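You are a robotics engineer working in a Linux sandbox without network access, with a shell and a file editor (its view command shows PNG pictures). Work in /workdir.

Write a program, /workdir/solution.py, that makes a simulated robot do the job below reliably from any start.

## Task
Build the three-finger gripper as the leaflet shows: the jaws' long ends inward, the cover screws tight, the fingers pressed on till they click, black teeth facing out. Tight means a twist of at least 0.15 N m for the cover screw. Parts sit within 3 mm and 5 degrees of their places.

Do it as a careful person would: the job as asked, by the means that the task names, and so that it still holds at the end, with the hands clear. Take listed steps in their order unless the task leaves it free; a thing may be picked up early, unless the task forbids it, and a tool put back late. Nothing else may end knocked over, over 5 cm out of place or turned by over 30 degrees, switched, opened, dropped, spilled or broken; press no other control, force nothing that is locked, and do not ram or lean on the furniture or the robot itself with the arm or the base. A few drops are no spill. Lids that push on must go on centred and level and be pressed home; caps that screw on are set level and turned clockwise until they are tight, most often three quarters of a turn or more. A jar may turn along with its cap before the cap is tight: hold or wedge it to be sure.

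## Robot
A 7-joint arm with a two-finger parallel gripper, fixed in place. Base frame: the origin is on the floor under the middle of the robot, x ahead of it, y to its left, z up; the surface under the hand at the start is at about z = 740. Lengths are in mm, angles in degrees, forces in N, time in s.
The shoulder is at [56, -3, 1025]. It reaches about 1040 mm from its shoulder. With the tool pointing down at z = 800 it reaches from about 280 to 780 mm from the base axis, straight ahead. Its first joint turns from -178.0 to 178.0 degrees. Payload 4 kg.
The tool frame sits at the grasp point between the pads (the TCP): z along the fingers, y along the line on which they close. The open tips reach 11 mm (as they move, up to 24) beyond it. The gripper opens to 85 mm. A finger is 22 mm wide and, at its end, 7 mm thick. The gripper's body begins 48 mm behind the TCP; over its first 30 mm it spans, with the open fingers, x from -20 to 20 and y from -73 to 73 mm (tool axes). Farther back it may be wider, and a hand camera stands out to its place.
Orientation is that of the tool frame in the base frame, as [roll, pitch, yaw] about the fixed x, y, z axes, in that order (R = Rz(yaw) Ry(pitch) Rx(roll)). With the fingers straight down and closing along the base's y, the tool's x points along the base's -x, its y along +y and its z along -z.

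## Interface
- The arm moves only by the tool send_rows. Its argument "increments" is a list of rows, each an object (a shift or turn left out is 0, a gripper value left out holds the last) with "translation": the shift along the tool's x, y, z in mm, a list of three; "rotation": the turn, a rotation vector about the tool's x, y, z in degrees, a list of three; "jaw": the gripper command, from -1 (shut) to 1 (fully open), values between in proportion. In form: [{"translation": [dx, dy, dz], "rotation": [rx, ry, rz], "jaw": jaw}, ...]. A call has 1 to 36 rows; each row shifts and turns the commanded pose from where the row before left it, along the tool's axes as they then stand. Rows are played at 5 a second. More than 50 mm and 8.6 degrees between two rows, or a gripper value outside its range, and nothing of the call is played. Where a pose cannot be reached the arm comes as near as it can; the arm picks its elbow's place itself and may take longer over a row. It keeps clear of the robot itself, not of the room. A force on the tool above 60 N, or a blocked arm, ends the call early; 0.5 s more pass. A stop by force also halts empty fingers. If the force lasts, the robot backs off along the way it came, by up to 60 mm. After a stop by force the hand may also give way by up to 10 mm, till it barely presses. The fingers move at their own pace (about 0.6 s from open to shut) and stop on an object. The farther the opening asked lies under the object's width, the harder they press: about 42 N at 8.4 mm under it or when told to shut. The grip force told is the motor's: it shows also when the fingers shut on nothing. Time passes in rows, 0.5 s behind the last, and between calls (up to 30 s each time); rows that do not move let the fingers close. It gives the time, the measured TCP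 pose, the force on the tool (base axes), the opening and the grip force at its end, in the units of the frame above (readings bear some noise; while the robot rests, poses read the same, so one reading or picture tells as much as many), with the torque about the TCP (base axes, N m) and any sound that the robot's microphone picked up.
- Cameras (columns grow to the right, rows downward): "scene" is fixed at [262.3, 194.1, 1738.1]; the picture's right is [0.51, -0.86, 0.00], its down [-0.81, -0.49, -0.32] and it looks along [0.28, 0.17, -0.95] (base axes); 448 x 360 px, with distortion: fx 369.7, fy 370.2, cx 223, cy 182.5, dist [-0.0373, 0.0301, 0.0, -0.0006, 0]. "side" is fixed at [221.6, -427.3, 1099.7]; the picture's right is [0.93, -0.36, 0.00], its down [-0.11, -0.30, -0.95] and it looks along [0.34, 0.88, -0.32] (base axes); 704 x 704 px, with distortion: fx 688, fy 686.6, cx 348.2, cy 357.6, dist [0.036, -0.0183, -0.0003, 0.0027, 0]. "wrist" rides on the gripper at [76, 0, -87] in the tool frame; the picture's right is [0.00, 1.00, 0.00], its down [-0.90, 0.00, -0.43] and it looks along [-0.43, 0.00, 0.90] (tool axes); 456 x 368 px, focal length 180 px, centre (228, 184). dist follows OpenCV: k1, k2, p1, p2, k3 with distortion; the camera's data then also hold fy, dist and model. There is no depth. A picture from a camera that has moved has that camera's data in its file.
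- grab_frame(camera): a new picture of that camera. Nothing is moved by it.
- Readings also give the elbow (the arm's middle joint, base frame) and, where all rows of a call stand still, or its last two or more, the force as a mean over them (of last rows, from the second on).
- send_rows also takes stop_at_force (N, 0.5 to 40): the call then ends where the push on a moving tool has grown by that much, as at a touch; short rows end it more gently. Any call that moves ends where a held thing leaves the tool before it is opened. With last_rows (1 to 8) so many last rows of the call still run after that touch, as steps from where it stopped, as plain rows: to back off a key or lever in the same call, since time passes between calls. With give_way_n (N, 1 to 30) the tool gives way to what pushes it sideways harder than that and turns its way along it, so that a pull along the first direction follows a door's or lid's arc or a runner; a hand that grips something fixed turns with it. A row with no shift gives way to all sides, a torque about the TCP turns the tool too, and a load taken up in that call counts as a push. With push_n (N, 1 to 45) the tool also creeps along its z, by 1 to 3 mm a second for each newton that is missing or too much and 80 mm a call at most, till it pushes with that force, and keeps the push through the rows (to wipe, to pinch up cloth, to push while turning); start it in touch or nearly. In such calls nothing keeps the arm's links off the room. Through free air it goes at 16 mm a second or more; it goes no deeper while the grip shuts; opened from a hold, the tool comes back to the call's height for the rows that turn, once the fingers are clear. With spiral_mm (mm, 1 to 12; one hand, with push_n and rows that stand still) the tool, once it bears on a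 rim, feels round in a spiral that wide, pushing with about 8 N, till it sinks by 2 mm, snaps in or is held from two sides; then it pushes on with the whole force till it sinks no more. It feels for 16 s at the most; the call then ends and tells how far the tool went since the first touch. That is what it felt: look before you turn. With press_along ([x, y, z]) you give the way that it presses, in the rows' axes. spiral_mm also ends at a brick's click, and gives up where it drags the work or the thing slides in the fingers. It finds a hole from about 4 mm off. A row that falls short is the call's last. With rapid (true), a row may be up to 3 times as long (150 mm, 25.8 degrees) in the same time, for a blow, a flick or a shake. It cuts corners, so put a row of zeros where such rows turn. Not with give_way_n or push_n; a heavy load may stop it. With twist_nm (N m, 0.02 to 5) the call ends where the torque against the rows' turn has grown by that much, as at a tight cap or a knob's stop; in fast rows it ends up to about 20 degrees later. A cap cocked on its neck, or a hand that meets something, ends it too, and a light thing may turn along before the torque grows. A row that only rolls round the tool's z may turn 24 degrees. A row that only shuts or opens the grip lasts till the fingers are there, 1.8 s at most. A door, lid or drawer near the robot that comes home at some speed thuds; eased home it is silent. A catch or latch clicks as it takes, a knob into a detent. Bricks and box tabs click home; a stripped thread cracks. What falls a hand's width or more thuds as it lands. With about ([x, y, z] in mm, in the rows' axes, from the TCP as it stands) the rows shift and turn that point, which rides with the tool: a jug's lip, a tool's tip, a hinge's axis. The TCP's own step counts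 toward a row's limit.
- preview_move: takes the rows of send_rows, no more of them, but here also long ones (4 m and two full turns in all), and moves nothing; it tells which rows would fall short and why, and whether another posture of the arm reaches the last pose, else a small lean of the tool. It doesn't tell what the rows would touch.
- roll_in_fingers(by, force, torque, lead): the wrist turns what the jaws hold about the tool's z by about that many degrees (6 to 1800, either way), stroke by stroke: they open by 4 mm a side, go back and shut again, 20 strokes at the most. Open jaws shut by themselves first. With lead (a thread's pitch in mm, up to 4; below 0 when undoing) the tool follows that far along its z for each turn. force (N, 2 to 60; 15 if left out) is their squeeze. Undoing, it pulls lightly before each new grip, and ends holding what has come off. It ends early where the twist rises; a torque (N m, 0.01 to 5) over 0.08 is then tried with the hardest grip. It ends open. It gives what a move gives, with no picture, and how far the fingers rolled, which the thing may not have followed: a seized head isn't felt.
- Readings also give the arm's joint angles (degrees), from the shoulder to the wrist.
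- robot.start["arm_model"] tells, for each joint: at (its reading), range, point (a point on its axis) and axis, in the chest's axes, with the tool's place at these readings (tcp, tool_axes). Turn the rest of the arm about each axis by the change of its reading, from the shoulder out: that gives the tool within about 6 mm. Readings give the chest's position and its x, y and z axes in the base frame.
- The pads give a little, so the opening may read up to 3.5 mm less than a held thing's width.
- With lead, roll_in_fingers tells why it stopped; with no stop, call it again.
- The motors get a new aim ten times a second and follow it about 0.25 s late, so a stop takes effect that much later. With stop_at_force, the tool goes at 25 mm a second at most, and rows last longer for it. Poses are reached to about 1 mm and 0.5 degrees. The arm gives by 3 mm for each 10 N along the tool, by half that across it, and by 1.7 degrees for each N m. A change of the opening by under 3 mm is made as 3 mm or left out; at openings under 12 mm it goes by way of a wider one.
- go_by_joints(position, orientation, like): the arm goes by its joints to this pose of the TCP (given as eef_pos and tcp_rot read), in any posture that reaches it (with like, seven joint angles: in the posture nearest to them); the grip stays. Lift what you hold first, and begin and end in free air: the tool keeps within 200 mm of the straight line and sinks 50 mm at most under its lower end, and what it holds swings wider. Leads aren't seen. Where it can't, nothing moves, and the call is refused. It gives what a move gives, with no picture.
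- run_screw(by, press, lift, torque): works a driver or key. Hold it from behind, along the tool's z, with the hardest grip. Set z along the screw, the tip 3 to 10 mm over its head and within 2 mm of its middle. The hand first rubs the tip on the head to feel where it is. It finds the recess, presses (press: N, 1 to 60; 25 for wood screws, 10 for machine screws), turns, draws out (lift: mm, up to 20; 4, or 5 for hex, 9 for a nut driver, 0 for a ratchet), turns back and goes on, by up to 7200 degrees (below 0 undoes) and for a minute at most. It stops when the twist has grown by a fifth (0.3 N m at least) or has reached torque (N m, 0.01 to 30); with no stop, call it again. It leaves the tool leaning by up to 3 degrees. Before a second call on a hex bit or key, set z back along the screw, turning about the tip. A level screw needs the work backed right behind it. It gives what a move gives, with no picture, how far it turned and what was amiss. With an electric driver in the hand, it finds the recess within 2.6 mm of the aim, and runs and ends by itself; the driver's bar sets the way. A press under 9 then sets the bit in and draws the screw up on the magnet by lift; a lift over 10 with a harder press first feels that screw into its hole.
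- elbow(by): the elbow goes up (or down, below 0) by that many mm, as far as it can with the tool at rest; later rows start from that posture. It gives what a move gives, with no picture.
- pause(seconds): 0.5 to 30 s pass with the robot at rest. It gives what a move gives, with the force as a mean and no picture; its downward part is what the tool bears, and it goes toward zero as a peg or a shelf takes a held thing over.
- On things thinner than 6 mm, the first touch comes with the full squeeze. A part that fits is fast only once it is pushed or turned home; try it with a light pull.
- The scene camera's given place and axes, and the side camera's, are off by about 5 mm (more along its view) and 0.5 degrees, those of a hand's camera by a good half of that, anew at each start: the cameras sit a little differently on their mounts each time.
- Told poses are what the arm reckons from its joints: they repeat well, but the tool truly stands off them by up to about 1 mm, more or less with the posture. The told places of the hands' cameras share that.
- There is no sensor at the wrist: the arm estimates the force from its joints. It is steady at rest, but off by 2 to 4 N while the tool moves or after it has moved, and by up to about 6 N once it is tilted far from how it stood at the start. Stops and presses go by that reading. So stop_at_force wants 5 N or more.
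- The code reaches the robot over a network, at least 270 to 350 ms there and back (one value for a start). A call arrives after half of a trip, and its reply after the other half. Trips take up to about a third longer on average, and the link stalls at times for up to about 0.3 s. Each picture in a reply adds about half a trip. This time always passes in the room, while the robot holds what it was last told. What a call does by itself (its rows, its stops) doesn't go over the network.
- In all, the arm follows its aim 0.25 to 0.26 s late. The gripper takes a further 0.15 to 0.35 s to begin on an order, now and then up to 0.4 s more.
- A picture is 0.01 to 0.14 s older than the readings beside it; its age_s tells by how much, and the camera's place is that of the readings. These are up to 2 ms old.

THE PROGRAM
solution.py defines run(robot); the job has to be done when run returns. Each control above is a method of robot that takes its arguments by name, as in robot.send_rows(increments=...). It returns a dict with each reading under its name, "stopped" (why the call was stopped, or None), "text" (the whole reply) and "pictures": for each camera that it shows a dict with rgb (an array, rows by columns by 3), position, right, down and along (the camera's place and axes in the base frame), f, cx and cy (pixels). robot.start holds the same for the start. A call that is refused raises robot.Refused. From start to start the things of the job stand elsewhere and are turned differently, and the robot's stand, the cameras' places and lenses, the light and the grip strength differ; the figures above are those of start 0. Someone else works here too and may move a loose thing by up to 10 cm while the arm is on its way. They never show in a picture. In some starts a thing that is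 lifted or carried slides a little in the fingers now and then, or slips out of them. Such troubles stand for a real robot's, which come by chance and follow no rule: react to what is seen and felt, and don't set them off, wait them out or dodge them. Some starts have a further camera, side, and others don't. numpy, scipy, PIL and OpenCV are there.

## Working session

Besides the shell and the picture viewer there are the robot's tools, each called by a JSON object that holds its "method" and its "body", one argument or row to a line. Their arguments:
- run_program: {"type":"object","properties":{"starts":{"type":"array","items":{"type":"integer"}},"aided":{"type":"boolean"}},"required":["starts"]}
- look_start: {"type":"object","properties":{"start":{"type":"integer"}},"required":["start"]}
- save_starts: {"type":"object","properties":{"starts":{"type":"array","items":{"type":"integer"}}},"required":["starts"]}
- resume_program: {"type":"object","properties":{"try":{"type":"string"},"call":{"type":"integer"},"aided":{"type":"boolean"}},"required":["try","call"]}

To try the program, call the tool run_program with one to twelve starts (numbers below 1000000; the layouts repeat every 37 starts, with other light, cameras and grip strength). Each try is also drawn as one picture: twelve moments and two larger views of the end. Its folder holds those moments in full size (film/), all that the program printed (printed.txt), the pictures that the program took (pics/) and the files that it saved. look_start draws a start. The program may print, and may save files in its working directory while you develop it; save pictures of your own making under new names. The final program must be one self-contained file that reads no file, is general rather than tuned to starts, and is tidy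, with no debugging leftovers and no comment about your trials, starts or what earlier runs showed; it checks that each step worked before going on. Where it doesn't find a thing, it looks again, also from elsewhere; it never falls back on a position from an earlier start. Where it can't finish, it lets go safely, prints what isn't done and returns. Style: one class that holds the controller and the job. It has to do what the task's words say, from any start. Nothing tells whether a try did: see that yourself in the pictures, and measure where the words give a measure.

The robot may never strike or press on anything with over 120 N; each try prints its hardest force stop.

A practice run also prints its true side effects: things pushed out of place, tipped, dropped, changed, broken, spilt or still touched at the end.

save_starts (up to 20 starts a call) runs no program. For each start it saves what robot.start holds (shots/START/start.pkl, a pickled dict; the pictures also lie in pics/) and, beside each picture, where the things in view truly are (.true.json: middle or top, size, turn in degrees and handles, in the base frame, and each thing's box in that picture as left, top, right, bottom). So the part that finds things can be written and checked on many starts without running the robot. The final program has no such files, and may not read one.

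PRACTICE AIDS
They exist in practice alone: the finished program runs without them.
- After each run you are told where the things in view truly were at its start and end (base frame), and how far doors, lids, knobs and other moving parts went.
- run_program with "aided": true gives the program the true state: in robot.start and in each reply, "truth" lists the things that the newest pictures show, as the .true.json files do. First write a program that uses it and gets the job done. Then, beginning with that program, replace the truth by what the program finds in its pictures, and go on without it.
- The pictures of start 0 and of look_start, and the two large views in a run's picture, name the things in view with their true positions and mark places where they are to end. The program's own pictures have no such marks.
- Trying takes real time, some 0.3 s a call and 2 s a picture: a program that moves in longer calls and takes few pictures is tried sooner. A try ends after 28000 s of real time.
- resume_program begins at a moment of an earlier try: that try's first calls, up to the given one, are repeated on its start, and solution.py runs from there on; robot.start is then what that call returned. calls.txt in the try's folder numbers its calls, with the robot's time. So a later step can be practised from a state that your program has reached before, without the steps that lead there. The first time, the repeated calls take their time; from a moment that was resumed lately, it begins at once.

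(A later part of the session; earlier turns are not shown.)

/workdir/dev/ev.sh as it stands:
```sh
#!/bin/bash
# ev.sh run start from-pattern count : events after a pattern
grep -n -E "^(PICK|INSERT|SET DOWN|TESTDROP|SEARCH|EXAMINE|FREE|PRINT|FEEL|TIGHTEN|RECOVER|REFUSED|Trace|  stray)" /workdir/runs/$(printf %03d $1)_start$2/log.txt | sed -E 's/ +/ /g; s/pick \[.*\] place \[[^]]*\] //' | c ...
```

{"method": "run_program", "body": {
  "starts": [2,5,9,12,18,20,21,22,23,24,26,27],
  "aided": true
}}

```text
start 2: the program ran to its end; ended at 1516 s after 722 calls; force stops 0; side effects: none; picture: runs/025_start2/film.png
truly, at the start (base frame, mm): gripper piston middle [478.0, 552.0, 772.0], turned -40.0 degrees; bronze gland ring middle [609.0, 461.0, 744.0], turned -78.0 degrees; wedge cone middle [448.0, 331.0, 747.0], turned -160.0 degrees; gripper cover middle [648.0, 282.0, 750.0], turned -107.0 degrees; base jaw middle [581.0, -244.0, 757.0], turned -62.0 degrees; base jaw middle [412.0, -182.0, 757.0], turned -23.0 degrees; base jaw middle [423.0, -37.0, 757.0], turned -63.0 degrees; gripper finger middle [645.0, -34.0, 750.0], turned -173.0 degrees; cover screw middle [700.0, -58.0, 773.0], turned -90.0 degrees; gripper finger middle [555.0, -111.0, 750.0], turned 160.0 degrees; cover screw middle [700.0, -94.0, 773.0], turned -90.0 degrees; gripper finger middle [502.0, -33.0, 750.0], turned -59.0 degrees; cover screw middle [700.0, -130.0, 773.0], turned -90.0 degrees
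truly, at the end (base frame, mm): gripper piston middle [575.0, 100.0, 804.0], turned -70.0 degrees; bronze gland ring middle [575.0, 101.0, 794.0], turned -109.0 degrees; wedge cone middle [575.0, 101.0, 804.0], turned -172.0 degrees; gripper cover middle [575.0, 101.0, 822.0], turned -90.0 degrees; base jaw middle [558.0, 131.0, 815.0], turned 120.0 degrees; base jaw middle [558.0, 70.0, 815.0], turned -120.0 degrees; base jaw middle [611.0, 101.0, 815.0], turned 0.0 degrees; gripper finger middle [617.0, 101.0, 846.0], turned 0.0 degrees; cover screw middle [597.0, 138.0, 815.0], turned -98.0 degrees; gripper finger middle [555.0, 65.0, 846.0], turned -120.0 degrees; cover screw middle [531.0, 100.0, 815.0], turned -97.0 degrees; gripper finger middle [554.0, 137.0, 846.0], turned 120.0 degrees; cover screw middle [597.0, 62.0, 815.0], turned -68.0 degrees; yellow t-handle hex key middle [700.0, -192.0, 800.0], turned -180.0 degrees; gripper leaflet middle [919.0, 184.0, 873.0], turned -90.0 degrees
The gripper is built.

start 5: the program ran to its end; ended at 1533 s after 728 calls; force stops 0; side effects: none; picture: runs/025_start5/film.png
truly, at the start (base frame, mm): gripper piston middle [432.0, 245.0, 772.0], turned -111.0 degrees; bronze gland ring middle [446.0, 329.0, 744.0], turned -83.0 degrees; wedge cone middle [541.0, 349.0, 747.0], turned 15.0 degrees; gripper cover middle [684.0, 371.0, 750.0], turned 106.0 degrees; base jaw middle [673.0, 139.0, 757.0], turned 91.0 degrees; base jaw middle [578.0, 107.0, 757.0], turned 170.0 degrees; base jaw middle [524.0, -9.0, 757.0], turned -79.0 degrees; gripper finger middle [693.0, 212.0, 750.0], turned -128.0 degrees; cover screw middle [700.0, 42.0, 773.0], turned -90.0 degrees; gripper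 finger middle [420.0, 105.0, 750.0], turned -133.0 degrees; cover screw middle [700.0, 6.0, 773.0], turned -90.0 degrees; gripper finger middle [506.0, -126.0, 750.0], turned -166.0 degrees; cover screw middle [700.0, -30.0, 773.0], turned -90.0 degrees
truly, at the end (base frame, mm): gripper piston middle [575.0, 200.0, 804.0], turned -124.0 degrees; bronze gland ring middle [574.0, 200.0, 794.0], turned -97.0 degrees; wedge cone middle [575.0, 201.0, 804.0], turned -4.0 degrees; gripper cover middle [575.0, 200.0, 822.0], turned 150.0 degrees; base jaw middle [557.0, 231.0, 815.0], turned 120.0 degrees; base jaw middle [557.0, 169.0, 815.0], turned -120.0 degrees; base jaw middle [611.0, 200.0, 815.0], turned 0.0 degrees; gripper finger middle [617.0, 200.0, 846.0], turned 0.0 degrees; cover screw middle [597.0, 238.0, 815.0], turned -114.0 degrees; gripper finger middle [554.0, 163.0, 846.0], turned -121.0 degrees; cover screw middle [531.0, 200.0, 815.0], turned -82.0 degrees; gripper finger middle [554.0, 237.0, 846.0], turned 120.0 degrees; cover screw middle [597.0, 162.0, 815.0], turned -144.0 degrees; gripper leaflet middle [895.0, 199.0, 873.0], turned -89.0 degrees; yellow t-handle hex key middle [700.0, -92.0, 800.0], turned -180.0 degrees
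The gripper is built.

start 9: the program ran to its end; ended at 1487 s after 750 calls; force stops 0; side effects: none; picture: runs/025_start9/film.png
truly, at the start (base frame, mm): gripper piston middle [438.0, 156.0, 772.0], turned -56.0 degrees; bronze gland ring middle [433.0, 263.0, 744.0], turned -30.0 degrees; wedge cone middle [430.0, 430.0, 747.0], turned 42.0 degrees; gripper cover middle [617.0, 508.0, 750.0], turned -130.0 degrees; base jaw middle [578.0, 84.0, 757.0], turned -142.0 degrees; base jaw middle [474.0, -23.0, 757.0], turned -77.0 degrees; base jaw middle [648.0, 54.0, 757.0], turned 60.0 degrees; gripper finger middle [698.0, 252.0, 750.0], turned -79.0 degrees; cover screw middle [700.0, 42.0, 773.0], turned -90.0 degrees; gripper finger middle [600.0, -60.0, 750.0], turned -11.0 degrees; cover screw middle [700.0, 6.0, 773.0], turned -90.0 degrees; gripper finger middle [628.0, -169.0, 750.0], turned -62.0 degrees; cover screw middle [700.0, -30.0, 773.0], turned -90.0 degrees; yellow t-handle hex key middle [700.0, -92.0, 800.0], turned -180.0 degrees
truly, at the end (base frame, mm): gripper piston middle [575.0, 200.0, 804.0], turned -56.0 degrees; bronze gland ring middle [575.0, 200.0, 794.0], turned -45.0 degrees; wedge cone middle [575.0, 200.0, 804.0], turned 11.0 degrees; gripper cover middle [575.0, 200.0, 822.0], turned -90.0 degrees; base jaw middle [558.0, 170.0, 815.0], turned -120.0 degrees; base jaw middle [557.0, 231.0, 815.0], turned 120.0 degrees; base jaw middle [611.0, 201.0, 815.0], turned 0.0 degrees; gripper finger middle [554.0, 237.0, 846.0], turned 120.0 degrees; cover screw middle [597.0, 238.0, 815.0], turned -114.0 degrees; gripper finger middle [555.0, 164.0, 846.0], turned -120.0 degrees; cover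 screw middle [531.0, 200.0, 815.0], turned -98.0 degrees; gripper finger middle [617.0, 201.0, 846.0], turned 0.0 degrees; cover screw middle [597.0, 162.0, 815.0], turned -144.0 degrees; gripper leaflet middle [901.0, 152.0, 873.0], turned -94.0 degrees; yellow t-handle hex key middle [700.0, -92.0, 800.0], turned -180.0 degrees
Setback: the part slipped out of the fingers.
The gripper is built.

start 12: the program ran to its end; ended at 1467 s after 715 calls; force stops 0; side effects: none; picture: runs/025_start12/film.png
truly, at the start (base frame, mm): gripper piston middle [760.0, 210.0, 772.0], turned 169.0 degrees; bronze gland ring middle [577.0, 253.0, 744.0], turned 159.0 degrees; wedge cone middle [702.0, 354.0, 747.0], turned 11.0 degrees; gripper cover middle [400.0, 184.0, 750.0], turned -116.0 degrees; base jaw middle [535.0, -55.0, 757.0], turned -174.0 degrees; base jaw middle [727.0, 27.0, 757.0], turned -105.0 degrees; base jaw middle [508.0, 8.0, 757.0], turned 9.0 degrees; gripper finger middle [581.0, -223.0, 750.0], turned -17.0 degrees; cover screw middle [700.0, -58.0, 773.0], turned -90.0 degrees; gripper finger middle [680.0, 171.0, 750.0], turned 178.0 degrees; cover screw middle [700.0, -94.0, 773.0], turned -90.0 degrees; gripper finger middle [511.0, -247.0, 750.0], turned 50.0 degrees; cover screw middle [700.0, -130.0, 773.0], turned -90.0 degrees
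truly, at the end (base frame, mm): gripper piston middle [575.0, 100.0, 804.0], turned 155.0 degrees; bronze gland ring middle [575.0, 101.0, 794.0], turned 158.0 degrees; wedge cone middle [575.0, 101.0, 804.0], turned 8.0 degrees; gripper cover middle [575.0, 101.0, 822.0], turned -90.0 degrees; base jaw middle [557.0, 69.0, 815.0], turned -120.0 degrees; base jaw middle [557.0, 132.0, 815.0], turned 120.0 degrees; base jaw middle [611.0, 100.0, 815.0], turned 0.0 degrees; gripper finger middle [554.0, 63.0, 846.0], turned -120.0 degrees; cover screw middle [597.0, 138.0, 815.0], turned -76.0 degrees; gripper finger middle [617.0, 100.0, 846.0], turned 0.0 degrees; cover screw middle [531.0, 100.0, 815.0], turned -90.0 degrees; gripper finger middle [554.0, 137.0, 846.0], turned 120.0 degrees; cover screw middle [597.0, 62.0, 815.0], turned -61.0 degrees; yellow t-handle hex key middle [700.0, -192.0, 800.0], turned -180.0 degrees; gripper leaflet middle [916.0, 46.0, 873.0], turned -89.0 degrees
The gripper is built.

start 18: the program ran to its end; ended at 1636 s after 785 calls; force stops 0; side effects: none; picture: runs/025_start18/film.png
truly, at the start (base frame, mm): gripper piston middle [568.0, 338.0, 772.0], turned 23.0 degrees; bronze gland ring middle [328.0, 342.0, 744.0], turned -67.0 degrees; wedge cone middle [492.0, 413.0, 747.0], turned 143.0 degrees; gripper cover middle [639.0, 493.0, 750.0], turned -101.0 degrees; base jaw middle [566.0, -134.0, 757.0], turned -62.0 degrees; base jaw middle [418.0, 205.0, 757.0], turned 24.0 degrees; base jaw middle [434.0, 47.0, 757.0], turned -132.0 degrees; gripper finger middle [744.0, 107.0, 750.0], turned 110.0 degrees; cover screw middle [700.0, 42.0, 773.0], turned -90.0 degrees; gripper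 finger middle [428.0, 313.0, 750.0], turned -120.0 degrees; cover screw middle [700.0, 6.0, 773.0], turned -90.0 degrees; gripper finger middle [565.0, -66.0, 750.0], turned -63.0 degrees; cover screw middle [700.0, -30.0, 773.0], turned -90.0 degrees
truly, at the end (base frame, mm): gripper piston middle [575.0, 200.0, 804.0], turned 8.0 degrees; bronze gland ring middle [575.0, 200.0, 794.0], turned -97.0 degrees; wedge cone middle [575.0, 201.0, 804.0], turned 158.0 degrees; gripper cover middle [576.0, 201.0, 822.0], turned -90.0 degrees; base jaw middle [557.0, 232.0, 815.0], turned 120.0 degrees; base jaw middle [610.0, 201.0, 815.0], turned 0.0 degrees; base jaw middle [557.0, 170.0, 815.0], turned -120.0 degrees; gripper finger middle [554.0, 237.0, 846.0], turned 120.0 degrees; cover screw middle [597.0, 238.0, 815.0], turned -109.0 degrees; gripper finger middle [554.0, 164.0, 846.0], turned -120.0 degrees; cover screw middle [531.0, 200.0, 815.0], turned -93.0 degrees; gripper finger middle [617.0, 201.0, 846.0], turned 1.0 degrees; cover screw middle [597.0, 162.0, 815.0], turned -139.0 degrees; yellow t-handle hex key middle [700.0, -92.0, 800.0], turned -180.0 degrees; gripper leaflet middle [901.0, 119.0, 873.0], turned -91.0 degrees
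The gripper is built.

start 20: the program ran to its end; ended at 1790 s after 876 calls; force stops 0; side effects: none; picture: runs/025_start20/film.png
truly, at the start (base frame, mm): gripper piston middle [647.0, 486.0, 772.0], turned 22.0 degrees; bronze gland ring middle [684.0, 146.0, 744.0], turned 18.0 degrees; wedge cone middle [610.0, 320.0, 747.0], turned 83.0 degrees; gripper cover middle [744.0, 367.0, 750.0], turned 0.0 degrees; base jaw middle [456.0, 315.0, 757.0], turned 126.0 degrees; base jaw middle [610.0, 57.0, 757.0], turned -54.0 degrees; base jaw middle [425.0, 221.0, 757.0], turned 23.0 degrees; gripper finger middle [743.0, 35.0, 750.0], turned 155.0 degrees; cover screw middle [700.0, 42.0, 773.0], turned -90.0 degrees; gripper finger middle [536.0, -33.0, 750.0], turned 77.0 degrees; cover screw middle [700.0, 6.0, 773.0], turned -90.0 degrees; gripper finger middle [650.0, -43.0, 750.0], turned -141.0 degrees; cover screw middle [700.0, -30.0, 773.0], turned -90.0 degrees; yellow t-handle hex key middle [700.0, -92.0, 800.0], turned 180.0 degrees
truly, at the end (base frame, mm): gripper piston middle [575.0, 200.0, 804.0], turned 7.0 degrees; bronze gland ring middle [575.0, 200.0, 794.0], turned 18.0 degrees; gripper cover middle [575.0, 201.0, 822.0], turned 30.0 degrees; base jaw middle [558.0, 170.0, 815.0], turned -120.0 degrees; base jaw middle [557.0, 231.0, 815.0], turned 120.0 degrees; base jaw middle [611.0, 200.0, 815.0], turned 0.0 degrees; gripper finger middle [554.0, 237.0, 846.0], turned 120.0 degrees; cover screw middle [597.0, 238.0, 815.0], turned -61.0 degrees; gripper finger middle [555.0, 164.0, 846.0], turned -120.0 degrees; cover screw middle [531.0, 200.0, 815.0], turned -89.0 degrees; gripper finger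 middle [617.0, 200.0, 846.0], turned 0.0 degrees; cover screw middle [597.0, 162.0, 815.0], turned -134.0 degrees; yellow t-handle hex key middle [700.0, -92.0, 800.0], turned 180.0 degrees; gripper leaflet middle [920.0, 198.0, 873.0], turned -89.0 degrees
Setback: the part slipped out of the fingers.
Setback: the part slipped out of the fingers.
Setback: the part slipped out of the fingers.
The gripper is built.

start 21: the program ran to its end; ended at 1646 s after 812 calls; force stops 0; side effects: none; picture: runs/025_start21/film.png
truly, at the start (base frame, mm): gripper piston middle [576.0, 454.0, 772.0], turned -124.0 degrees; bronze gland ring middle [720.0, 108.0, 744.0], turned 50.0 degrees; wedge cone middle [466.0, 267.0, 747.0], turned 148.0 degrees; gripper cover middle [729.0, 392.0, 750.0], turned 137.0 degrees; base jaw middle [599.0, -128.0, 757.0], turned -73.0 degrees; base jaw middle [458.0, 97.0, 757.0], turned -48.0 degrees; base jaw middle [466.0, -40.0, 757.0], turned -127.0 degrees; gripper finger middle [637.0, 1.0, 750.0], turned 134.0 degrees; cover screw middle [700.0, -58.0, 773.0], turned -90.0 degrees; gripper finger middle [552.0, -48.0, 750.0], turned -180.0 degrees; cover screw middle [700.0, -94.0, 773.0], turned -90.0 degrees; gripper finger middle [477.0, -202.0, 750.0], turned 112.0 degrees; cover screw middle [700.0, -130.0, 773.0], turned -90.0 degrees
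truly, at the end (base frame, mm): gripper piston middle [575.0, 100.0, 804.0], turned -110.0 degrees; bronze gland ring middle [575.0, 100.0, 794.0], turned 8.0 degrees; wedge cone middle [575.0, 100.0, 804.0], turned 133.0 degrees; gripper cover middle [575.0, 101.0, 822.0], turned 150.0 degrees; base jaw middle [558.0, 131.0, 815.0], turned 120.0 degrees; base jaw middle [611.0, 100.0, 815.0], turned 0.0 degrees; base jaw middle [558.0, 70.0, 815.0], turned -120.0 degrees; gripper finger middle [554.0, 136.0, 846.0], turned 120.0 degrees; cover screw middle [597.0, 138.0, 815.0], turned -122.0 degrees; gripper finger middle [555.0, 64.0, 846.0], turned -120.0 degrees; cover screw middle [531.0, 100.0, 815.0], turned -90.0 degrees; gripper finger middle [617.0, 100.0, 846.0], turned 0.0 degrees; cover screw middle [597.0, 62.0, 815.0], turned -47.0 degrees; gripper leaflet middle [884.0, 64.0, 873.0], turned -86.0 degrees; yellow t-handle hex key middle [700.0, -192.0, 800.0], turned 180.0 degrees
The gripper is built.

start 22: the program ran to its end; ended at 1647 s after 808 calls; force stops 0; side effects: none; picture: runs/025_start22/film.png
truly, at the start (base frame, mm): gripper piston middle [416.0, 208.0, 772.0], turned -153.0 degrees; bronze gland ring middle [348.0, 497.0, 744.0], turned -45.0 degrees; wedge cone middle [500.0, 534.0, 747.0], turned 156.0 degrees; gripper cover middle [385.0, 677.0, 750.0], turned 52.0 degrees; base jaw middle [634.0, 489.0, 757.0], turned 129.0 degrees; base jaw middle [475.0, 360.0, 757.0], turned 10.0 degrees; base jaw middle [597.0, -78.0, 757.0], turned -143.0 degrees; gripper finger middle [497.0, -103.0, 750.0], turned -29.0 degrees; cover screw middle [700.0, 142.0, 773.0], turned -90.0 degrees; gripper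 finger middle [551.0, 131.0, 750.0], turned 177.0 degrees; cover screw middle [700.0, 106.0, 773.0], turned -90.0 degrees; gripper finger middle [729.0, 281.0, 750.0], turned -8.0 degrees; cover screw middle [700.0, 70.0, 773.0], turned -90.0 degrees
truly, at the end (base frame, mm): gripper piston middle [575.0, 300.0, 804.0], turned -153.0 degrees; bronze gland ring middle [575.0, 300.0, 794.0], turned -76.0 degrees; wedge cone middle [575.0, 300.0, 804.0], turned -51.0 degrees; gripper cover middle [575.0, 300.0, 822.0], turned 30.0 degrees; base jaw middle [557.0, 331.0, 815.0], turned 120.0 degrees; base jaw middle [611.0, 300.0, 815.0], turned 0.0 degrees; base jaw middle [557.0, 269.0, 815.0], turned -120.0 degrees; gripper finger middle [554.0, 337.0, 846.0], turned 120.0 degrees; cover screw middle [597.0, 338.0, 815.0], turned -135.0 degrees; gripper finger middle [554.0, 264.0, 846.0], turned -120.0 degrees; cover screw middle [531.0, 300.0, 815.0], turned -73.0 degrees; gripper finger middle [617.0, 300.0, 846.0], turned 0.0 degrees; cover screw middle [597.0, 262.0, 815.0], turned -136.0 degrees; yellow t-handle hex key middle [700.0, 8.0, 800.0], turned 180.0 degrees; gripper leaflet middle [891.0, 273.0, 873.0], turned -88.0 degrees
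The gripper is built.

start 23: the program ran to its end; ended at 429 s after 189 calls; force stops 0; side effects: none; picture: runs/025_start23/film.png
truly, at the start (base frame, mm): gripper piston middle [525.0, -82.0, 772.0], turned -38.0 degrees; bronze gland ring middle [577.0, 208.0, 744.0], turned -66.0 degrees; wedge cone middle [436.0, 414.0, 747.0], turned 98.0 degrees; gripper cover middle [682.0, 419.0, 750.0], turned 93.0 degrees; base jaw middle [679.0, 181.0, 757.0], turned -95.0 degrees; base jaw middle [582.0, 8.0, 757.0], turned 179.0 degrees; base jaw middle [458.0, -228.0, 757.0], turned 50.0 degrees; gripper finger middle [461.0, 180.0, 750.0], turned 123.0 degrees; cover screw middle [700.0, -58.0, 773.0], turned -90.0 degrees; gripper finger middle [732.0, 85.0, 750.0], turned 102.0 degrees; cover screw middle [700.0, -94.0, 773.0], turned -90.0 degrees; gripper finger middle [649.0, -9.0, 750.0], turned -168.0 degrees; cover screw middle [700.0, -130.0, 773.0], turned -90.0 degrees
truly, at the end (base frame, mm): gripper piston middle [514.0, -145.0, 757.0], turned 70.0 degrees; bronze gland ring middle [577.0, 208.0, 744.0], turned -66.0 degrees; wedge cone middle [436.0, 414.0, 747.0], turned 98.0 degrees; gripper cover middle [682.0, 419.0, 750.0], turned 93.0 degrees; base jaw middle [679.0, 181.0, 757.0], turned -95.0 degrees; base jaw middle [582.0, 9.0, 757.0], turned 178.0 degrees; base jaw middle [458.0, -228.0, 757.0], turned 50.0 degrees; gripper finger middle [461.0, 180.0, 750.0], turned 123.0 degrees; cover screw middle [700.0, -58.0, 773.0], turned -90.0 degrees; gripper finger middle [732.0, 85.0, 750.0], turned 102.0 degrees; cover screw middle [700.0, -94.0, 773.0], turned -90.0 degrees; gripper finger middle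 [649.0, -9.0, 750.0], turned -168.0 degrees; cover screw middle [700.0, -130.0, 773.0], turned -90.0 degrees; yellow t-handle hex key middle [700.0, -192.0, 800.0], turned -180.0 degrees
Setback: the part slipped out of the fingers.
Setback: the part slipped out of the fingers.
Gave up: a piston does not get to its place.
Not done: 1 piston not fitted, 1 gland ring not fitted, 1 cone not fitted, 3 jaw not fitted, 1 cover not fitted, 3 screw not fitted, 3 finger not fitted, 3 screw not tight.

start 24: the program ran to its end; ended at 1648 s after 809 calls; force stops 0; side effects: none; picture: runs/025_start24/film.png
truly, at the start (base frame, mm): gripper piston middle [586.0, 513.0, 772.0], turned 13.0 degrees; bronze gland ring middle [442.0, 226.0, 744.0], turned 96.0 degrees; wedge cone middle [467.0, 562.0, 747.0], turned 67.0 degrees; gripper cover middle [682.0, 349.0, 750.0], turned -75.0 degrees; base jaw middle [726.0, 216.0, 757.0], turned -65.0 degrees; base jaw middle [708.0, 157.0, 757.0], turned -61.0 degrees; base jaw middle [523.0, -270.0, 757.0], turned 4.0 degrees; gripper finger middle [572.0, 51.0, 750.0], turned -75.0 degrees; cover screw middle [700.0, -8.0, 773.0], turned -90.0 degrees; gripper finger middle [432.0, -86.0, 750.0], turned -141.0 degrees; cover screw middle [700.0, -44.0, 773.0], turned -90.0 degrees; gripper finger middle [472.0, 128.0, 750.0], turned -20.0 degrees; cover screw middle [700.0, -80.0, 773.0], turned -90.0 degrees; yellow t-handle hex key middle [700.0, -142.0, 800.0], turned -180.0 degrees
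truly, at the end (base frame, mm): gripper piston middle [575.0, 150.0, 804.0], turned -31.0 degrees; bronze gland ring middle [575.0, 151.0, 794.0], turned 98.0 degrees; wedge cone middle [575.0, 151.0, 804.0], turned 38.0 degrees; gripper cover middle [575.0, 150.0, 822.0], turned -90.0 degrees; base jaw middle [558.0, 120.0, 815.0], turned -120.0 degrees; base jaw middle [610.0, 151.0, 815.0], turned 0.0 degrees; base jaw middle [557.0, 181.0, 815.0], turned 120.0 degrees; gripper finger middle [554.0, 187.0, 846.0], turned 120.0 degrees; cover screw middle [531.0, 150.0, 815.0], turned -121.0 degrees; gripper finger middle [555.0, 115.0, 846.0], turned -120.0 degrees; cover screw middle [597.0, 188.0, 815.0], turned -90.0 degrees; gripper finger middle [617.0, 151.0, 846.0], turned 0.0 degrees; cover screw middle [597.0, 112.0, 815.0], turned -47.0 degrees; gripper leaflet middle [891.0, 65.0, 873.0], turned -93.0 degrees; yellow t-handle hex key middle [700.0, -142.0, 800.0], turned -180.0 degrees
The gripper is built.

start 26: the program ran to its end; ended at 1674 s after 806 calls; force stops 0; side effects: none; picture: runs/025_start26/film.png
truly, at the start (base frame, mm): gripper piston middle [435.0, 190.0, 772.0], turned 133.0 degrees; bronze gland ring middle [367.0, 376.0, 744.0], turned 96.0 degrees; wedge cone middle [633.0, 471.0, 747.0], turned -145.0 degrees; gripper cover middle [712.0, 290.0, 750.0], turned 15.0 degrees; base jaw middle [377.0, 96.0, 757.0], turned -146.0 degrees; base jaw middle [448.0, 341.0, 757.0], turned -68.0 degrees; base jaw middle [733.0, 118.0, 757.0], turned -12.0 degrees; gripper finger middle [410.0, 10.0, 750.0], turned -177.0 degrees; cover screw middle [700.0, 42.0, 773.0], turned -90.0 degrees; gripper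 finger middle [654.0, -37.0, 750.0], turned 58.0 degrees; cover screw middle [700.0, 6.0, 773.0], turned -90.0 degrees; gripper finger middle [474.0, 95.0, 750.0], turned -68.0 degrees; cover screw middle [700.0, -30.0, 773.0], turned -90.0 degrees; yellow t-handle hex key middle [700.0, -92.0, 800.0], turned -180.0 degrees
truly, at the end (base frame, mm): gripper piston middle [575.0, 200.0, 804.0], turned 119.0 degrees; bronze gland ring middle [575.0, 200.0, 794.0], turned 68.0 degrees; wedge cone middle [575.0, 201.0, 804.0], turned -142.0 degrees; gripper cover middle [575.0, 200.0, 822.0], turned 30.0 degrees; base jaw middle [557.0, 170.0, 815.0], turned -120.0 degrees; base jaw middle [557.0, 231.0, 815.0], turned 120.0 degrees; base jaw middle [611.0, 200.0, 815.0], turned 0.0 degrees; gripper finger middle [554.0, 164.0, 846.0], turned -120.0 degrees; cover screw middle [597.0, 238.0, 815.0], turned -108.0 degrees; gripper finger middle [617.0, 200.0, 846.0], turned 0.0 degrees; cover screw middle [531.0, 200.0, 815.0], turned -80.0 degrees; gripper finger middle [554.0, 237.0, 846.0], turned 120.0 degrees; cover screw middle [597.0, 162.0, 815.0], turned -139.0 degrees; yellow t-handle hex key middle [700.0, -92.0, 800.0], turned -180.0 degrees; gripper leaflet middle [905.0, 113.0, 873.0], turned -89.0 degrees
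The gripper is built.

start 27: the program ran to its end; ended at 1517 s after 733 calls; force stops 0; side effects: none; picture: runs/025_start27/film.png
truly, at the start (base frame, mm): gripper piston middle [725.0, 241.0, 772.0], turned -119.0 degrees; bronze gland ring middle [347.0, 265.0, 744.0], turned -37.0 degrees; wedge cone middle [664.0, 463.0, 747.0], turned 155.0 degrees; gripper cover middle [416.0, 127.0, 750.0], turned -123.0 degrees; base jaw middle [681.0, 160.0, 757.0], turned 54.0 degrees; base jaw middle [626.0, 234.0, 757.0], turned 51.0 degrees; base jaw middle [413.0, -33.0, 757.0], turned -104.0 degrees; gripper finger middle [558.0, -18.0, 750.0], turned -129.0 degrees; cover screw middle [700.0, -58.0, 773.0], turned -90.0 degrees; gripper finger middle [583.0, -146.0, 750.0], turned 129.0 degrees; cover screw middle [700.0, -94.0, 773.0], turned -90.0 degrees; gripper finger middle [730.0, 90.0, 750.0], turned -87.0 degrees; cover screw middle [700.0, -130.0, 773.0], turned -90.0 degrees
truly, at the end (base frame, mm): gripper piston middle [575.0, 100.0, 804.0], turned -134.0 degrees; bronze gland ring middle [575.0, 101.0, 794.0], turned -52.0 degrees; wedge cone middle [575.0, 100.0, 804.0], turned 127.0 degrees; gripper cover middle [574.0, 100.0, 822.0], turned 150.0 degrees; base jaw middle [557.0, 131.0, 815.0], turned 120.0 degrees; base jaw middle [611.0, 100.0, 815.0], turned 0.0 degrees; base jaw middle [558.0, 70.0, 815.0], turned -120.0 degrees; gripper finger middle [554.0, 137.0, 846.0], turned 120.0 degrees; cover screw middle [597.0, 138.0, 815.0], turned -87.0 degrees; gripper finger middle [555.0, 64.0, 846.0], turned -120.0 degrees; cover screw middle [531.0, 100.0, 815.0], turned -101.0 degrees; gripper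 finger middle [617.0, 100.0, 846.0], turned 0.0 degrees; cover screw middle [597.0, 62.0, 815.0], turned -71.0 degrees; gripper leaflet middle [894.0, 219.0, 873.0], turned -93.0 degrees; yellow t-handle hex key middle [700.0, -192.0, 800.0], turned -180.0 degrees
The gripper is built.
```

```bash
cd /workdir/dev; W=230 ./ev.sh 25 23; sed -n 30,330p ../runs/025_start23/log.txt | cut -c1-220 | head -150
```

```text
64:PICK piston@[524.1 -82.3 772.5] y-0 tilt0 score 0.86 seated price 0.2 w14/26/26 true [525.0, -82.0, 772.0] y-38.0 tilt0 err[-0.9 -0.3 0.5]
72:INSERT piston [574.7 99.9 772. ] tool [574.5 99.9 839.4]
74:PRINT Setback: the part slipped out of the fingers.
75:RECOVER
77:SEARCH piston
92:SEARCH piston
112:PICK piston@[508. -74.9 757.5] y57 tilt107 score 0.65 standing price 15.0 w14/26/26 true [508.0, -74.0, 757.0] y-40.0 tilt109 err[ 0. -0.9 0.5]
120:SET DOWN
122:PRINT Setback: the part slipped out of the fingers.
123:RECOVER
125:SEARCH piston
151:SEARCH piston
190:SEARCH piston
213:SEARCH piston
237:SEARCH piston
263:SEARCH piston
278:SEARCH piston
292:SEARCH piston
298:PRINT Gave up: a piston does not get to its place.
299:RECOVER
302:PRINT Not done: 1 piston not fitted, 1 gland ring not fitted, 1 cone not fitted, 3 jaw not fitted, 1 cover not fitted, 3 screw not fitted, 3 finger not fitted, 3 screw not tight.
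   #30 t64 send13  [ 263.9  458.2 1050.1] [ 0.2 17.9 -0.1] F [-0.8 -1.7  0.5] w 85.2 q [-30.  91.  57. -18.]  
   #31 t65 elbo0 {'by': 300} [ 263.9  458.1 1050.2] [ 0.2 17.9 -0.1] F [-0.9 -1.7  0.4] w 85.2 q [-30.  91.  57. -18.]  {'out of reach, approached as far as the arm can': 'row 1'}
   #32 t66 send1  [ 263.9  458.1 1050.2] [ 0.2 17.9 -0.1] F [-0.8 -1.7  0.5] w 85.2 q [-30.  91.  57. -18.]  
  look 10
  refit screw [ 0.2 -1.6  0.   0. ] sup 0.97 len 13
  observe 2 2.0s ['jaw 0.85', 'fing 0.79', 'fing 0.72'] loose 3
  observe 3 2.6s ['jaw 0.83', 'fing 0.83', 'fing 0.80', 'pist 0.79', 'jaw 0.77', 'fing 0.73'] loose 6
  observe 4 2.1s ['glan 0.86', 'fing 0.84', 'fing 0.81', 'fing 0.73', 'jaw 0.65'] loose 7
  observe 5 2.1s ['glan 0.81', 'fing 0.81', 'jaw 0.75', 'fing 0.74'] loose 7
  observe 6 1.5s ['jaw 0.85', 'pist 0.76'] loose 8
  observe 7 3.5s ['pist 0.93', 'jaw 0.83'] loose 8
  observe 8 4.3s ['glan 0.89', 'jaw 0.85', 'cove 0.83', 'fing 0.80', 'jaw 0.79', 'fing 0.79', 'fing 0.77'] loose 10
  observe 9 4.1s ['glan 0.83', 'cove 0.81', 'fing 0.81', 'cone 0.74'] loose 10
  observe 10 1.7s [] loose 10
SURVEY housing [574.7  99.9 740. ] 0.05942534155735562 mount [ 0.8  0.4 -5.8] [-0.1 -0.1 -0.1] rack [ 125.  -193.3    0.4]
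    piston@[523.7 -81.2 772.5] y0 tilt0 0.93 436
    jaw@[ 456.5 -231.7  752.4] y-128 tilt132 0.83 400
    jaw@[580.9   7.8 757. ] y179 tilt0 0.85 503
    jaw@[678.2 181.  757. ] y-93 tilt0 0.79 465
    finger@[648.   -8.7 750.5] y-167 tilt93 0.79 506
    finger@[732.   85.2 750.5] y103 tilt93 0.77 445
    gland ring@[577.1 208.6 744. ] y-0 tilt0 0.83 516
    cover@[680.9 419.  750. ] y63 tilt0 0.81 545
    finger@[461.1 180.3 750.5] y123 tilt93 0.81 468
    cone@[435.  414.1 747. ] y0 tilt0 0.74 442
   #34 t100 send30  [522.2 -79.9 849.9] [-6.3 -0.   0.2] F [-0.8 -1.2  1.3] w 85.2 q [-4. 98. 47. -7.]  
   #35 t102 send2  [522.2 -79.8 850.1] [-6.3  0.1  0.2] F [-0.9 -1.2  1.2] w 26.5 q [-4. 98. 47. -7.]  
   #36 t103 send1  [522.2 -79.8 850.1] [-6.3 -0.   0.2] F [-0.9 -1.2  1.2] w 26.5 q [-4. 98. 47. -7.]  
  look 11
  refit screw [0. 0. 0. 0.] sup 0.00 len 0
  refit screw [0. 0. 0. 0.] sup 0.00 len 0
  refit screw [0. 0. 0. 0.] sup 0.00 len 0
  observe 11 2.6s ['pist 0.86', 'fing 0.75'] loose 10
   #38 t108 send4  [525.3 -82.2 851.9] [-6.1 -0.  -0.3] F [-1.7 -2.   1. ] w 26.5 q [-3. 97. 48. -8.]  
PICK piston@[524.1 -82.3 772.5] y-0 tilt0 score 0.86 seated price 0.2 w14/26/26 pick [ -8.9 530.5 806.8  -6.1  -0.   -0. ] place [  9.8 583.4 838.8   5.2  -0.    0.1] true [525.0, -82.0, 772.0] y-38.0 tilt0 err[-0.9 -0.3
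   #39 t110 send5 {'stop_at_force': 16} [523.5 -82.  820.8] [-6.1 -0.1  0.2] F [-0.6 -1.6  1.1] w 26.5 q [-3. 99. 43. -7.]  
   #40 t112 send4 {'stop_at_force': 12} [523.9 -82.  810.8] [-6.1 -0.1  0.2] F [ 0.  -0.4  1.5] w 26.5 q [ -3. 100.  42.  -7.]  
   #41 t114 send4 {'stop_at_force': 9.5} [524.1 -82.2 807.4] [-6.1 -0.1 -0.3] F [-1.3  0.5  1.7] w 26.5 q [ -3. 100.  42.  -8.]  
   #42 t115 send2  [524.2 -82.2 807.6] [-6.1 -0.  -0.3] F [-1.4  0.4  2. ] w 14.0 q [ -3. 100.  42.  -8.]  
   #43 t116 send1  [524.2 -82.2 807.6] [-6.1 -0.  -0.3] F [-1.4  0.4  2. ] w 14.0 q [ -3. 100.  42.  -8.]  
  look 12
  grip pick sup 0.58 shift [0.3 0.3 0.6] turn [-0.  -0.   0.1] piston@[524.3 -82.7 772.7] y165 tilt0 true [524.0, -82.0, 772.0] y-38.0 tilt0 err[ 0.3 -0.7  0.7]
INSERT piston [574.7  99.9 772. ] tool [574.5  99.9 839.4]
   #45 t119 send14  [562.3  24.1 894.4] [ 0.6 -0.3 -0.3] F [-1.  -0.7  0.4] w 4.8 q [-8. 88. 58. -4.] stopped in row 9: the held thing left the tool; the commande 
PRINT Setback: the part slipped out of the fingers.
RECOVER
   #46 t121 send3  [561.9  23.9 919.6] [ 0.6 -0.2 -0.1] F [-0.8 -1.9  0.1] w 4.8 q [-8. 86. 62. -4.]  
SEARCH piston
   #47 t123 send2  [561.9  23.9 919.3] [ 0.6 -0.2 -0.1] F [-0.7 -2.   0.2] w 84.8 q [-8. 86. 62. -4.]  
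   #48 t127 send13  [587.4  62.6 927. ] [-77.2  -0.   -0.1] F [-0.7 -0.3  2.6] w 84.8 q [ 11.  79.  66. -72.]  
   #49 t128 send1  [587.4  62.6 927.1] [-77.2  -0.   -0.1] F [-0.7 -0.5  2.7] w 84.8 q [ 11.  79.  66. -72.]  
  look 13
  observe 13 2.5s ['jaw 0.89', 'fing 0.76', 'fing 0.75'] loose 10
   #51 t133 send8  [607.8  77.2 927.1] [-42.3   0.1  -0.2] F [-1.5 -1.6  0.7] w 84.8 q [  2.  73.  68. -42.]  
   #52 t134 send1  [607.8  77.1 927.2] [-42.3   0.1  -0.2] F [-1.5 -1.4  0.5] w 84.8 q [  2.  73.  68. -42.]  
  look 14
  observe 14 2.9s ['jaw 0.89', 'fing 0.81', 'jaw 0.80', 'fing 0.79', 'fing 0.75', 'pist 0.66'] loose 10
   #54 t144 send19  [492.7 -99.1 812. ] [-110.9  -36.9   -0.2] F [-1.  -1.5  1.5] w 84.8 q [ -1. 112.  46. -39.]  
   #55 t146 send2  [492.8 -99.2 812.2] [-110.9  -36.9   -0.1] F [-1.  -1.7  1.5] w 26.0 q [ -1. 112.  46. -39.]  
   #56 t148 send1  [492.8 -99.2 812.2] [-110.9  -36.9   -0.1] F [-1.  -1.6  1.5] w 26.0 q [ -1. 112.  46. -39.]  
  look 15
  observe 15 1.4s [] loose 10
SEARCH piston
   #58 t151 send2  [492.8 -99.2 812.2] [-110.9  -36.9   -0.1] F [-1.  -1.7  1.5] w 84.8 q [ -1. 112.  46. -39.]  
   #59 t155 send12  [ 509.9 -115.   927.5] [-76.5  -0.    0.1] F [-0.5 -0.5  1.2] w 84.8 q [ 15.  94.  60. -67.]  
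   #60 t156 send1  [ 509.8 -115.   927.3] [-76.5  -0.    0.1] F [-0.5 -0.6  1.3] w 84.8 q [ 15.  94.  60. -67.]  
  look 16
  observe 16 2.0s ['jaw 0.84'] loose 10
   #62 t161 send8  [ 532.  -106.6  927.3] [-42.3  -0.1  -0.1] F [-1.  -1.6 -0.3] w 84.8 q [  6.  89.  61. -38.]  
   #63 t162 send1  [ 532.  -106.6  927.6] [-42.3  -0.1  -0.1] F [-1.1 -1.6 -0.2] w 84.8 q [  6.  89.  61. -38.]  
  look 17
  observe 17 3.4s ['jaw 0.81', 'pist 0.64'] loose 10
   #65 t172 send19  [496.3 -97.6 813. ] [71.7  7.1  0.1] F [-0.3 -1.2  1.8] w 84.8 q [-27. 106.  38.  62.]  
   #66 t173 elbo0 {'by': 300} [496.3 -97.5 813. ] [71.7  7.1  0.1] F [-0.8 -0.8  1.5] w 84.8 q [-22. 106.  37.  67.]  {'out of reach, approached as far as the arm can': 'row 1'}
   #67 t175 send2  [496.4 -97.6 813.2] [71.7  7.1  0.1] F [-1.  -0.9  1.5] w 25.5 q [-22. 106.  37.  67.]  
   #68 t176 send1  [496.4 -97.6 813.2] [71.7  7.1  0.1] F [-0.9 -0.9  1.5] w 25.5 q [-22. 106.  37.  67.]  
  look 18
  refit screw [0. 0. 0. 0.] sup 0.00 len 0
  refit screw [0. 0. 0. 0.] sup 0.00 len 0
  refit screw [0. 0. 0. 0.] sup 0.00 len 0
  observe 18 0.7s ['pist 0.65'] loose 10
   #70 t181 send4  [495.4 -94.5 828.2] [68.1  6.8 -0.5] F [-1.  -1.6  0.7] w 25.5 q [-22. 106.  38.  64.]  
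PICK piston@[508.  -74.9 757.5] y57 tilt107 score 0.65 standing price 15.0 w14/26/26 pick [-10.8 504.2 768.7  68.    6.9   0. ] place [ -11.8  526.5  806.  -123.2  -52.     0. ] true [508.0, -74.0, 757.0] y-40.0 tilt109 
   #71 t183 send7 {'stop_at_force': 16} [494.9 -95.3 782.2] [68.2  6.8  0.1] F [-0.7 -1.3  1.9] w 25.5 q [-20. 108.  32.  63.]  
   #72 t185 send4 {'stop_at_force': 12} [495.2 -95.  772.9] [68.2  6.8  0.1] F [-0.3 -1.6  1.7] w 25.5 q [-19. 108.  30.  63.]  
   #73 t187 send4 {'stop_at_force': 9.5} [495.4 -94.9 768.6] [68.1  6.8  0.1] F [-0.6 -0.5  2.7] w 25.5 q [-19. 108.  30.  62.]  
   #74 t188 send2  [495.4 -94.9 768.9] [68.1  6.8  0.1] F [-0.8 -0.8  3.3] w 13.5 q [-19. 108.  30.  63.]  
   #75 t189 send1  [495.5 -94.9 768.9] [68.1  6.8  0.1] F [-0.8 -0.7  3.2] w 13.5 q [-19. 108.  30.  63.]  
  look 19
  grip pick sup 0.32 shift [-0.1  0.3 -0.1] turn [ 0.  0. -0.] piston@[508.4 -75.2 757.8] y58 tilt107 true [509.0, -74.0, 756.0] y-40.0 tilt109 err[-0.6 -1.2  1.8]
SET DOWN
   #77 t192 send36  [497.9 -96.2 819.2] [39.5 -1.7  0.1] F [-1.8 -1.2  0. ] w 3.2 q [ -7. 102.  43.  34.] stopped in row 8: the held thing left the tool; the commande 
PRINT Setback: the part slipped out of the fingers.
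RECOVER
   #78 t194 send3  [498.1 -96.6 844.2] [39.8 -1.7  0.1] F [-0.2 -0.9  1.8] w 3.2 q [ -8. 101.  47.  34.]  
SEARCH piston
   #79 t196 send2  [498.  -96.5 844. ] [39.8 -1.7  0.2] F [-0.3 -1.   1.8] w 84.8 q [ -8. 101.  47.  34.]  
   #80 t200 send19  [ 496.7 -135.5  927.1] [-76.7  -0.1   0.1] F [-0.1 -1.   2.6] w 84.8 q [ 24.  96.  60. -63.]  
   #81 t201 send1  [ 496.7 -135.4  927. ] [-76.8  -0.1   0.1] F [-0.4 -1.1  2.6] w 84.8 q [ 24.  96.  60. -62.]  
  look 20
  observe 20 1.1s ['jaw 0.87'] loose 10
   #83 t206 send8  [ 520.2 -129.1  927.2] [-42.2  -0.1   0. ] F [-1.5 -1.2  1.1] w 84.8 q [ 15.  91.  61. -33.]  
   #84 t207 send1  [ 520.2 -129.1  927.4] [-42.2  -0.1   0. ] F [-1.7 -1.1  1.1] w 84.8 q [ 15.  91.  61. -33.]  
  look 21
  observe 21 2.6s ['jaw 0.84'] loose 10
   #86 t214 send15  [531.2 -74.5 926.7] [41.9 -0.  -0.3] F [-0.9 -2.2  1.4] w 84.8 q [-8. 91. 60. 39.]  
   #87 t215 send1  [531.1 -74.5 926.7] [41.9 -0.  -0.3] F [-1.1 -2.3  1.3] w 84.8 q [-8. 91. 60. 39.]  
  look 22
  observe 22 1.7s ['fing 0.78', 'fing 0.77'] loose 10
   #89 t220 send8  [511.1 -58.4 927.9] [76.8 -0.1  0.4] F [-0.2 -0.7  0.1] w 84.8 q [-17.  94.  60.  70.]  
   #90 t221 send1  [511.  -58.4 927.7] [76.8 -0.1  0.4] F [-0.3 -0.7  0.3] w 84.8 q [-17.  94.  60.  70.]  
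  look 23
  observe 23 1.3s ['jaw 0.82', 'fing 0.78', 'pist 0.64'] loose 10
   #92 t227 send17  [ 494.6 -129.6  813.6] [-16.1   7.1   0.3] F [-0.7 -1.6  1. ] w 84.8 q [ 11. 111.  29.  -6.]  
   #93 t229 send2  [ 494.7 -129.6  813.6] [-16.1   7.1   0.3] F [-0.8 -1.5  0.9] w 25.5 q [ 11. 111.  29.  -6.]  
   #94 t230 send1  [ 494.7 -129.6  813.6] [-16.1   7.1   0.3] F [-0.7 -1.5  0.9] w 25.5 q [ 11. 111.  29.  -6.]  
  look 24
  refit screw [0. 0. 0. 0.] sup 0.00 len 0
  refit screw [0. 0. 0. 0.] sup 0.00 len 0
  refit screw [0. 0. 0. 0.] sup 0.00 len 0
  observe 24 1.7s ['jaw 0.78'] loose 10
SEARCH piston
   #96 t235 send2  [ 494.6 -129.6  813.6] [-16.1   7.1   0.3] F [-0.7 -1.6  0.9] w 85.2 q [ 11. 111.  29.  -6.]  
   #97 t238 send13  [ 509.9 -180.6  927.2] [-77.    0.1   0.1] F [-0.4 -1.4  0.7] w 85.2 q [ 33.  90.  63. -58.]  
   #98 t240 elbo0 {'by': 300} [ 509.9 -180.6  927. ] [-77.    0.1   0.1] F [-1.2 -1.4  1.3] w 85.2 q [ 23.  90.  62. -63.]  {'out of reach, approached as far as the arm can': 'row 1'}
   #99 t241 send1  [ 509.9 -180.5  927. ] [-77.    0.1   0.1] F [-1.  -1.4  1.4] w 85.2 q [ 23.  90.  62. -63.]  
  look 25
  observe 25 0.9s ['jaw 0.87'] loose 10
   #101 t245 send8  [ 533.9 -176.2  926.5] [-42.3  -0.   -0.2] F [-1.6 -1.7  1.3] w 85.2 q [ 14.  85.  64. -33.]  
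   #102 t246 send1  [ 534.  -176.2  926.7] [-42.3  -0.   -0.2] F [-1.7 -1.7  1.3] w 85.2 q [ 14.  85.  64. -33.]  
  look 26
  observe 26 1.4s ['jaw 0.83'] loose 10
   #104 t252 send15  [ 548.9 -121.4  927.6] [42.5  0.3 -0.1] F [-1.4 -1.3  0.2] w 85.2 q [-9. 85. 63. 40.]  
   #105 t253 send1  [ 548.9 -121.4  927.5] [42.4  0.3 -0.1] F [-1.2 -1.2  0.3] w 85.2 q [-9. 85. 63. 40.]  
  look 27
  observe 27 1.4s ['fing 0.78'] loose 10
   #107 t257 send8  [ 530.2 -106.   927. ] [77.  -0.1  0.1] F [-0.2 -1.2  0.4] w 85.2 q [-18.  89.  62.  70.]  
   #108 t258 send1  [ 530.3 -105.9  926.9] [77.  -0.1  0.2] F [-0.4 -1.2  0.2] w 85.2 q [-18.  89.  62.  69.]  
  look 28
  observe 28 1.5s ['jaw 0.81', 'fing 0.77', 'pist 0.64'] loose 10
   #110 t265 send16  [ 491.6 -134.2  814. ] [-13.3   6.8  -0. ] F [-1.9 -0.2  0.6] w 85.2 q [  8. 111.  29.  -6.]  
   #111 t267 send2  [ 491.8 -134.2  814.1] [-13.2   6.8  -0. ] F [-1.8 -0.3  0.6] w 26.5 q [  8. 111.  29.  -6.]  
   #112 t268 send1  [ 491.8 -134.2  814.1] [-13.2   6.8  -0. ] F [-1.9 -0.2  0.5] w 26.5 q [  8. 111.  29.  -6.]  
  look 29
  refit screw [0. 0. 0. 0.] sup 0.00 len 0
  refit screw [0. 0. 0. 0.] sup 0.00 len 0
  refit screw [0. 0. 0. 0.] sup 0.00 len 0
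  observe 29 1.1s ['jaw 0.78'] loose 10
   #114 t274 send11  [ 512.4 -139.2  870.7] [-70.3  12.1   0.2] F [-2.1 -1.4  0.6] w 26.5 q [ 36. 102.  45. -62.]  
   #115 t275 elbo0 {'by': 300} [ 512.7 -139.3  870.8] [-70.8  12.1   0.2] F [-1.4 -1.7  0.1] w 26.5 q [ 29. 101.  45. -68.]  {'out of reach, approached as far as the arm can': 'row 1'}
```

```bash
cd /workdir/dev && cat sv.py; python3 sv.py 3 1.3 25/23:14 25/23:15 25/23:18 25/23:20 25/23:24 25/23:29
```

```text
"""sv.py cols scale [c<box>] run:shot ... : saved looks with the beliefs drawn in"""
from data import *
KN={k.name:k for k in ORDER+[HOUSING,RACK,FITTINGS]}
def loadv(f):
    d=pickle.load(open(f,'rb')); v=make_view(d['pic'],d['tool'],d['w'],d['mount']); v.rgb=d['pic']['rgb']; v.d=d
    for k in ('fixed','loose','racked','seated'): setattr(v,k,[make_thing(KN[n],F) for n,F in d[k]])
    v.held=[make_thing(KN[d['held'][0]],d['tool']@d['held'][1])] if d['held'] else []; v.truth=d['truth']; return v
def path_of(a):
    r,n=a.split(':'); r,s=r.split('/'); return f'/workdir/runs/{int(r):03d}_start{s}/v{int(n):03d}.pkl'
if __name__=='__main__':
    ims=[]; box=None; plain=False; sc=float(sys.argv[2])
    for a in sys.argv[3:]:
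        if a[0]=='c': box=int(a[1:]); continue
        if a=='plain': plain=True; continue
        v=loadv(path_of(a)); B=[] if plain else v.held+v.fixed+v.loose+v.racked+v.seated
        im=overlay(v,B,3)
        if box: im=im[3*max(0,190-box//2):3*(190+box//2),3*(228-box//2):3*(228+box//2)]
        ims.append(label(cv2.resize(im,None,fx=sc/3,fy=sc/3,interpolation=cv2.INTER_AREA),a))
    tile(ims,int(sys.argv[1]))
```

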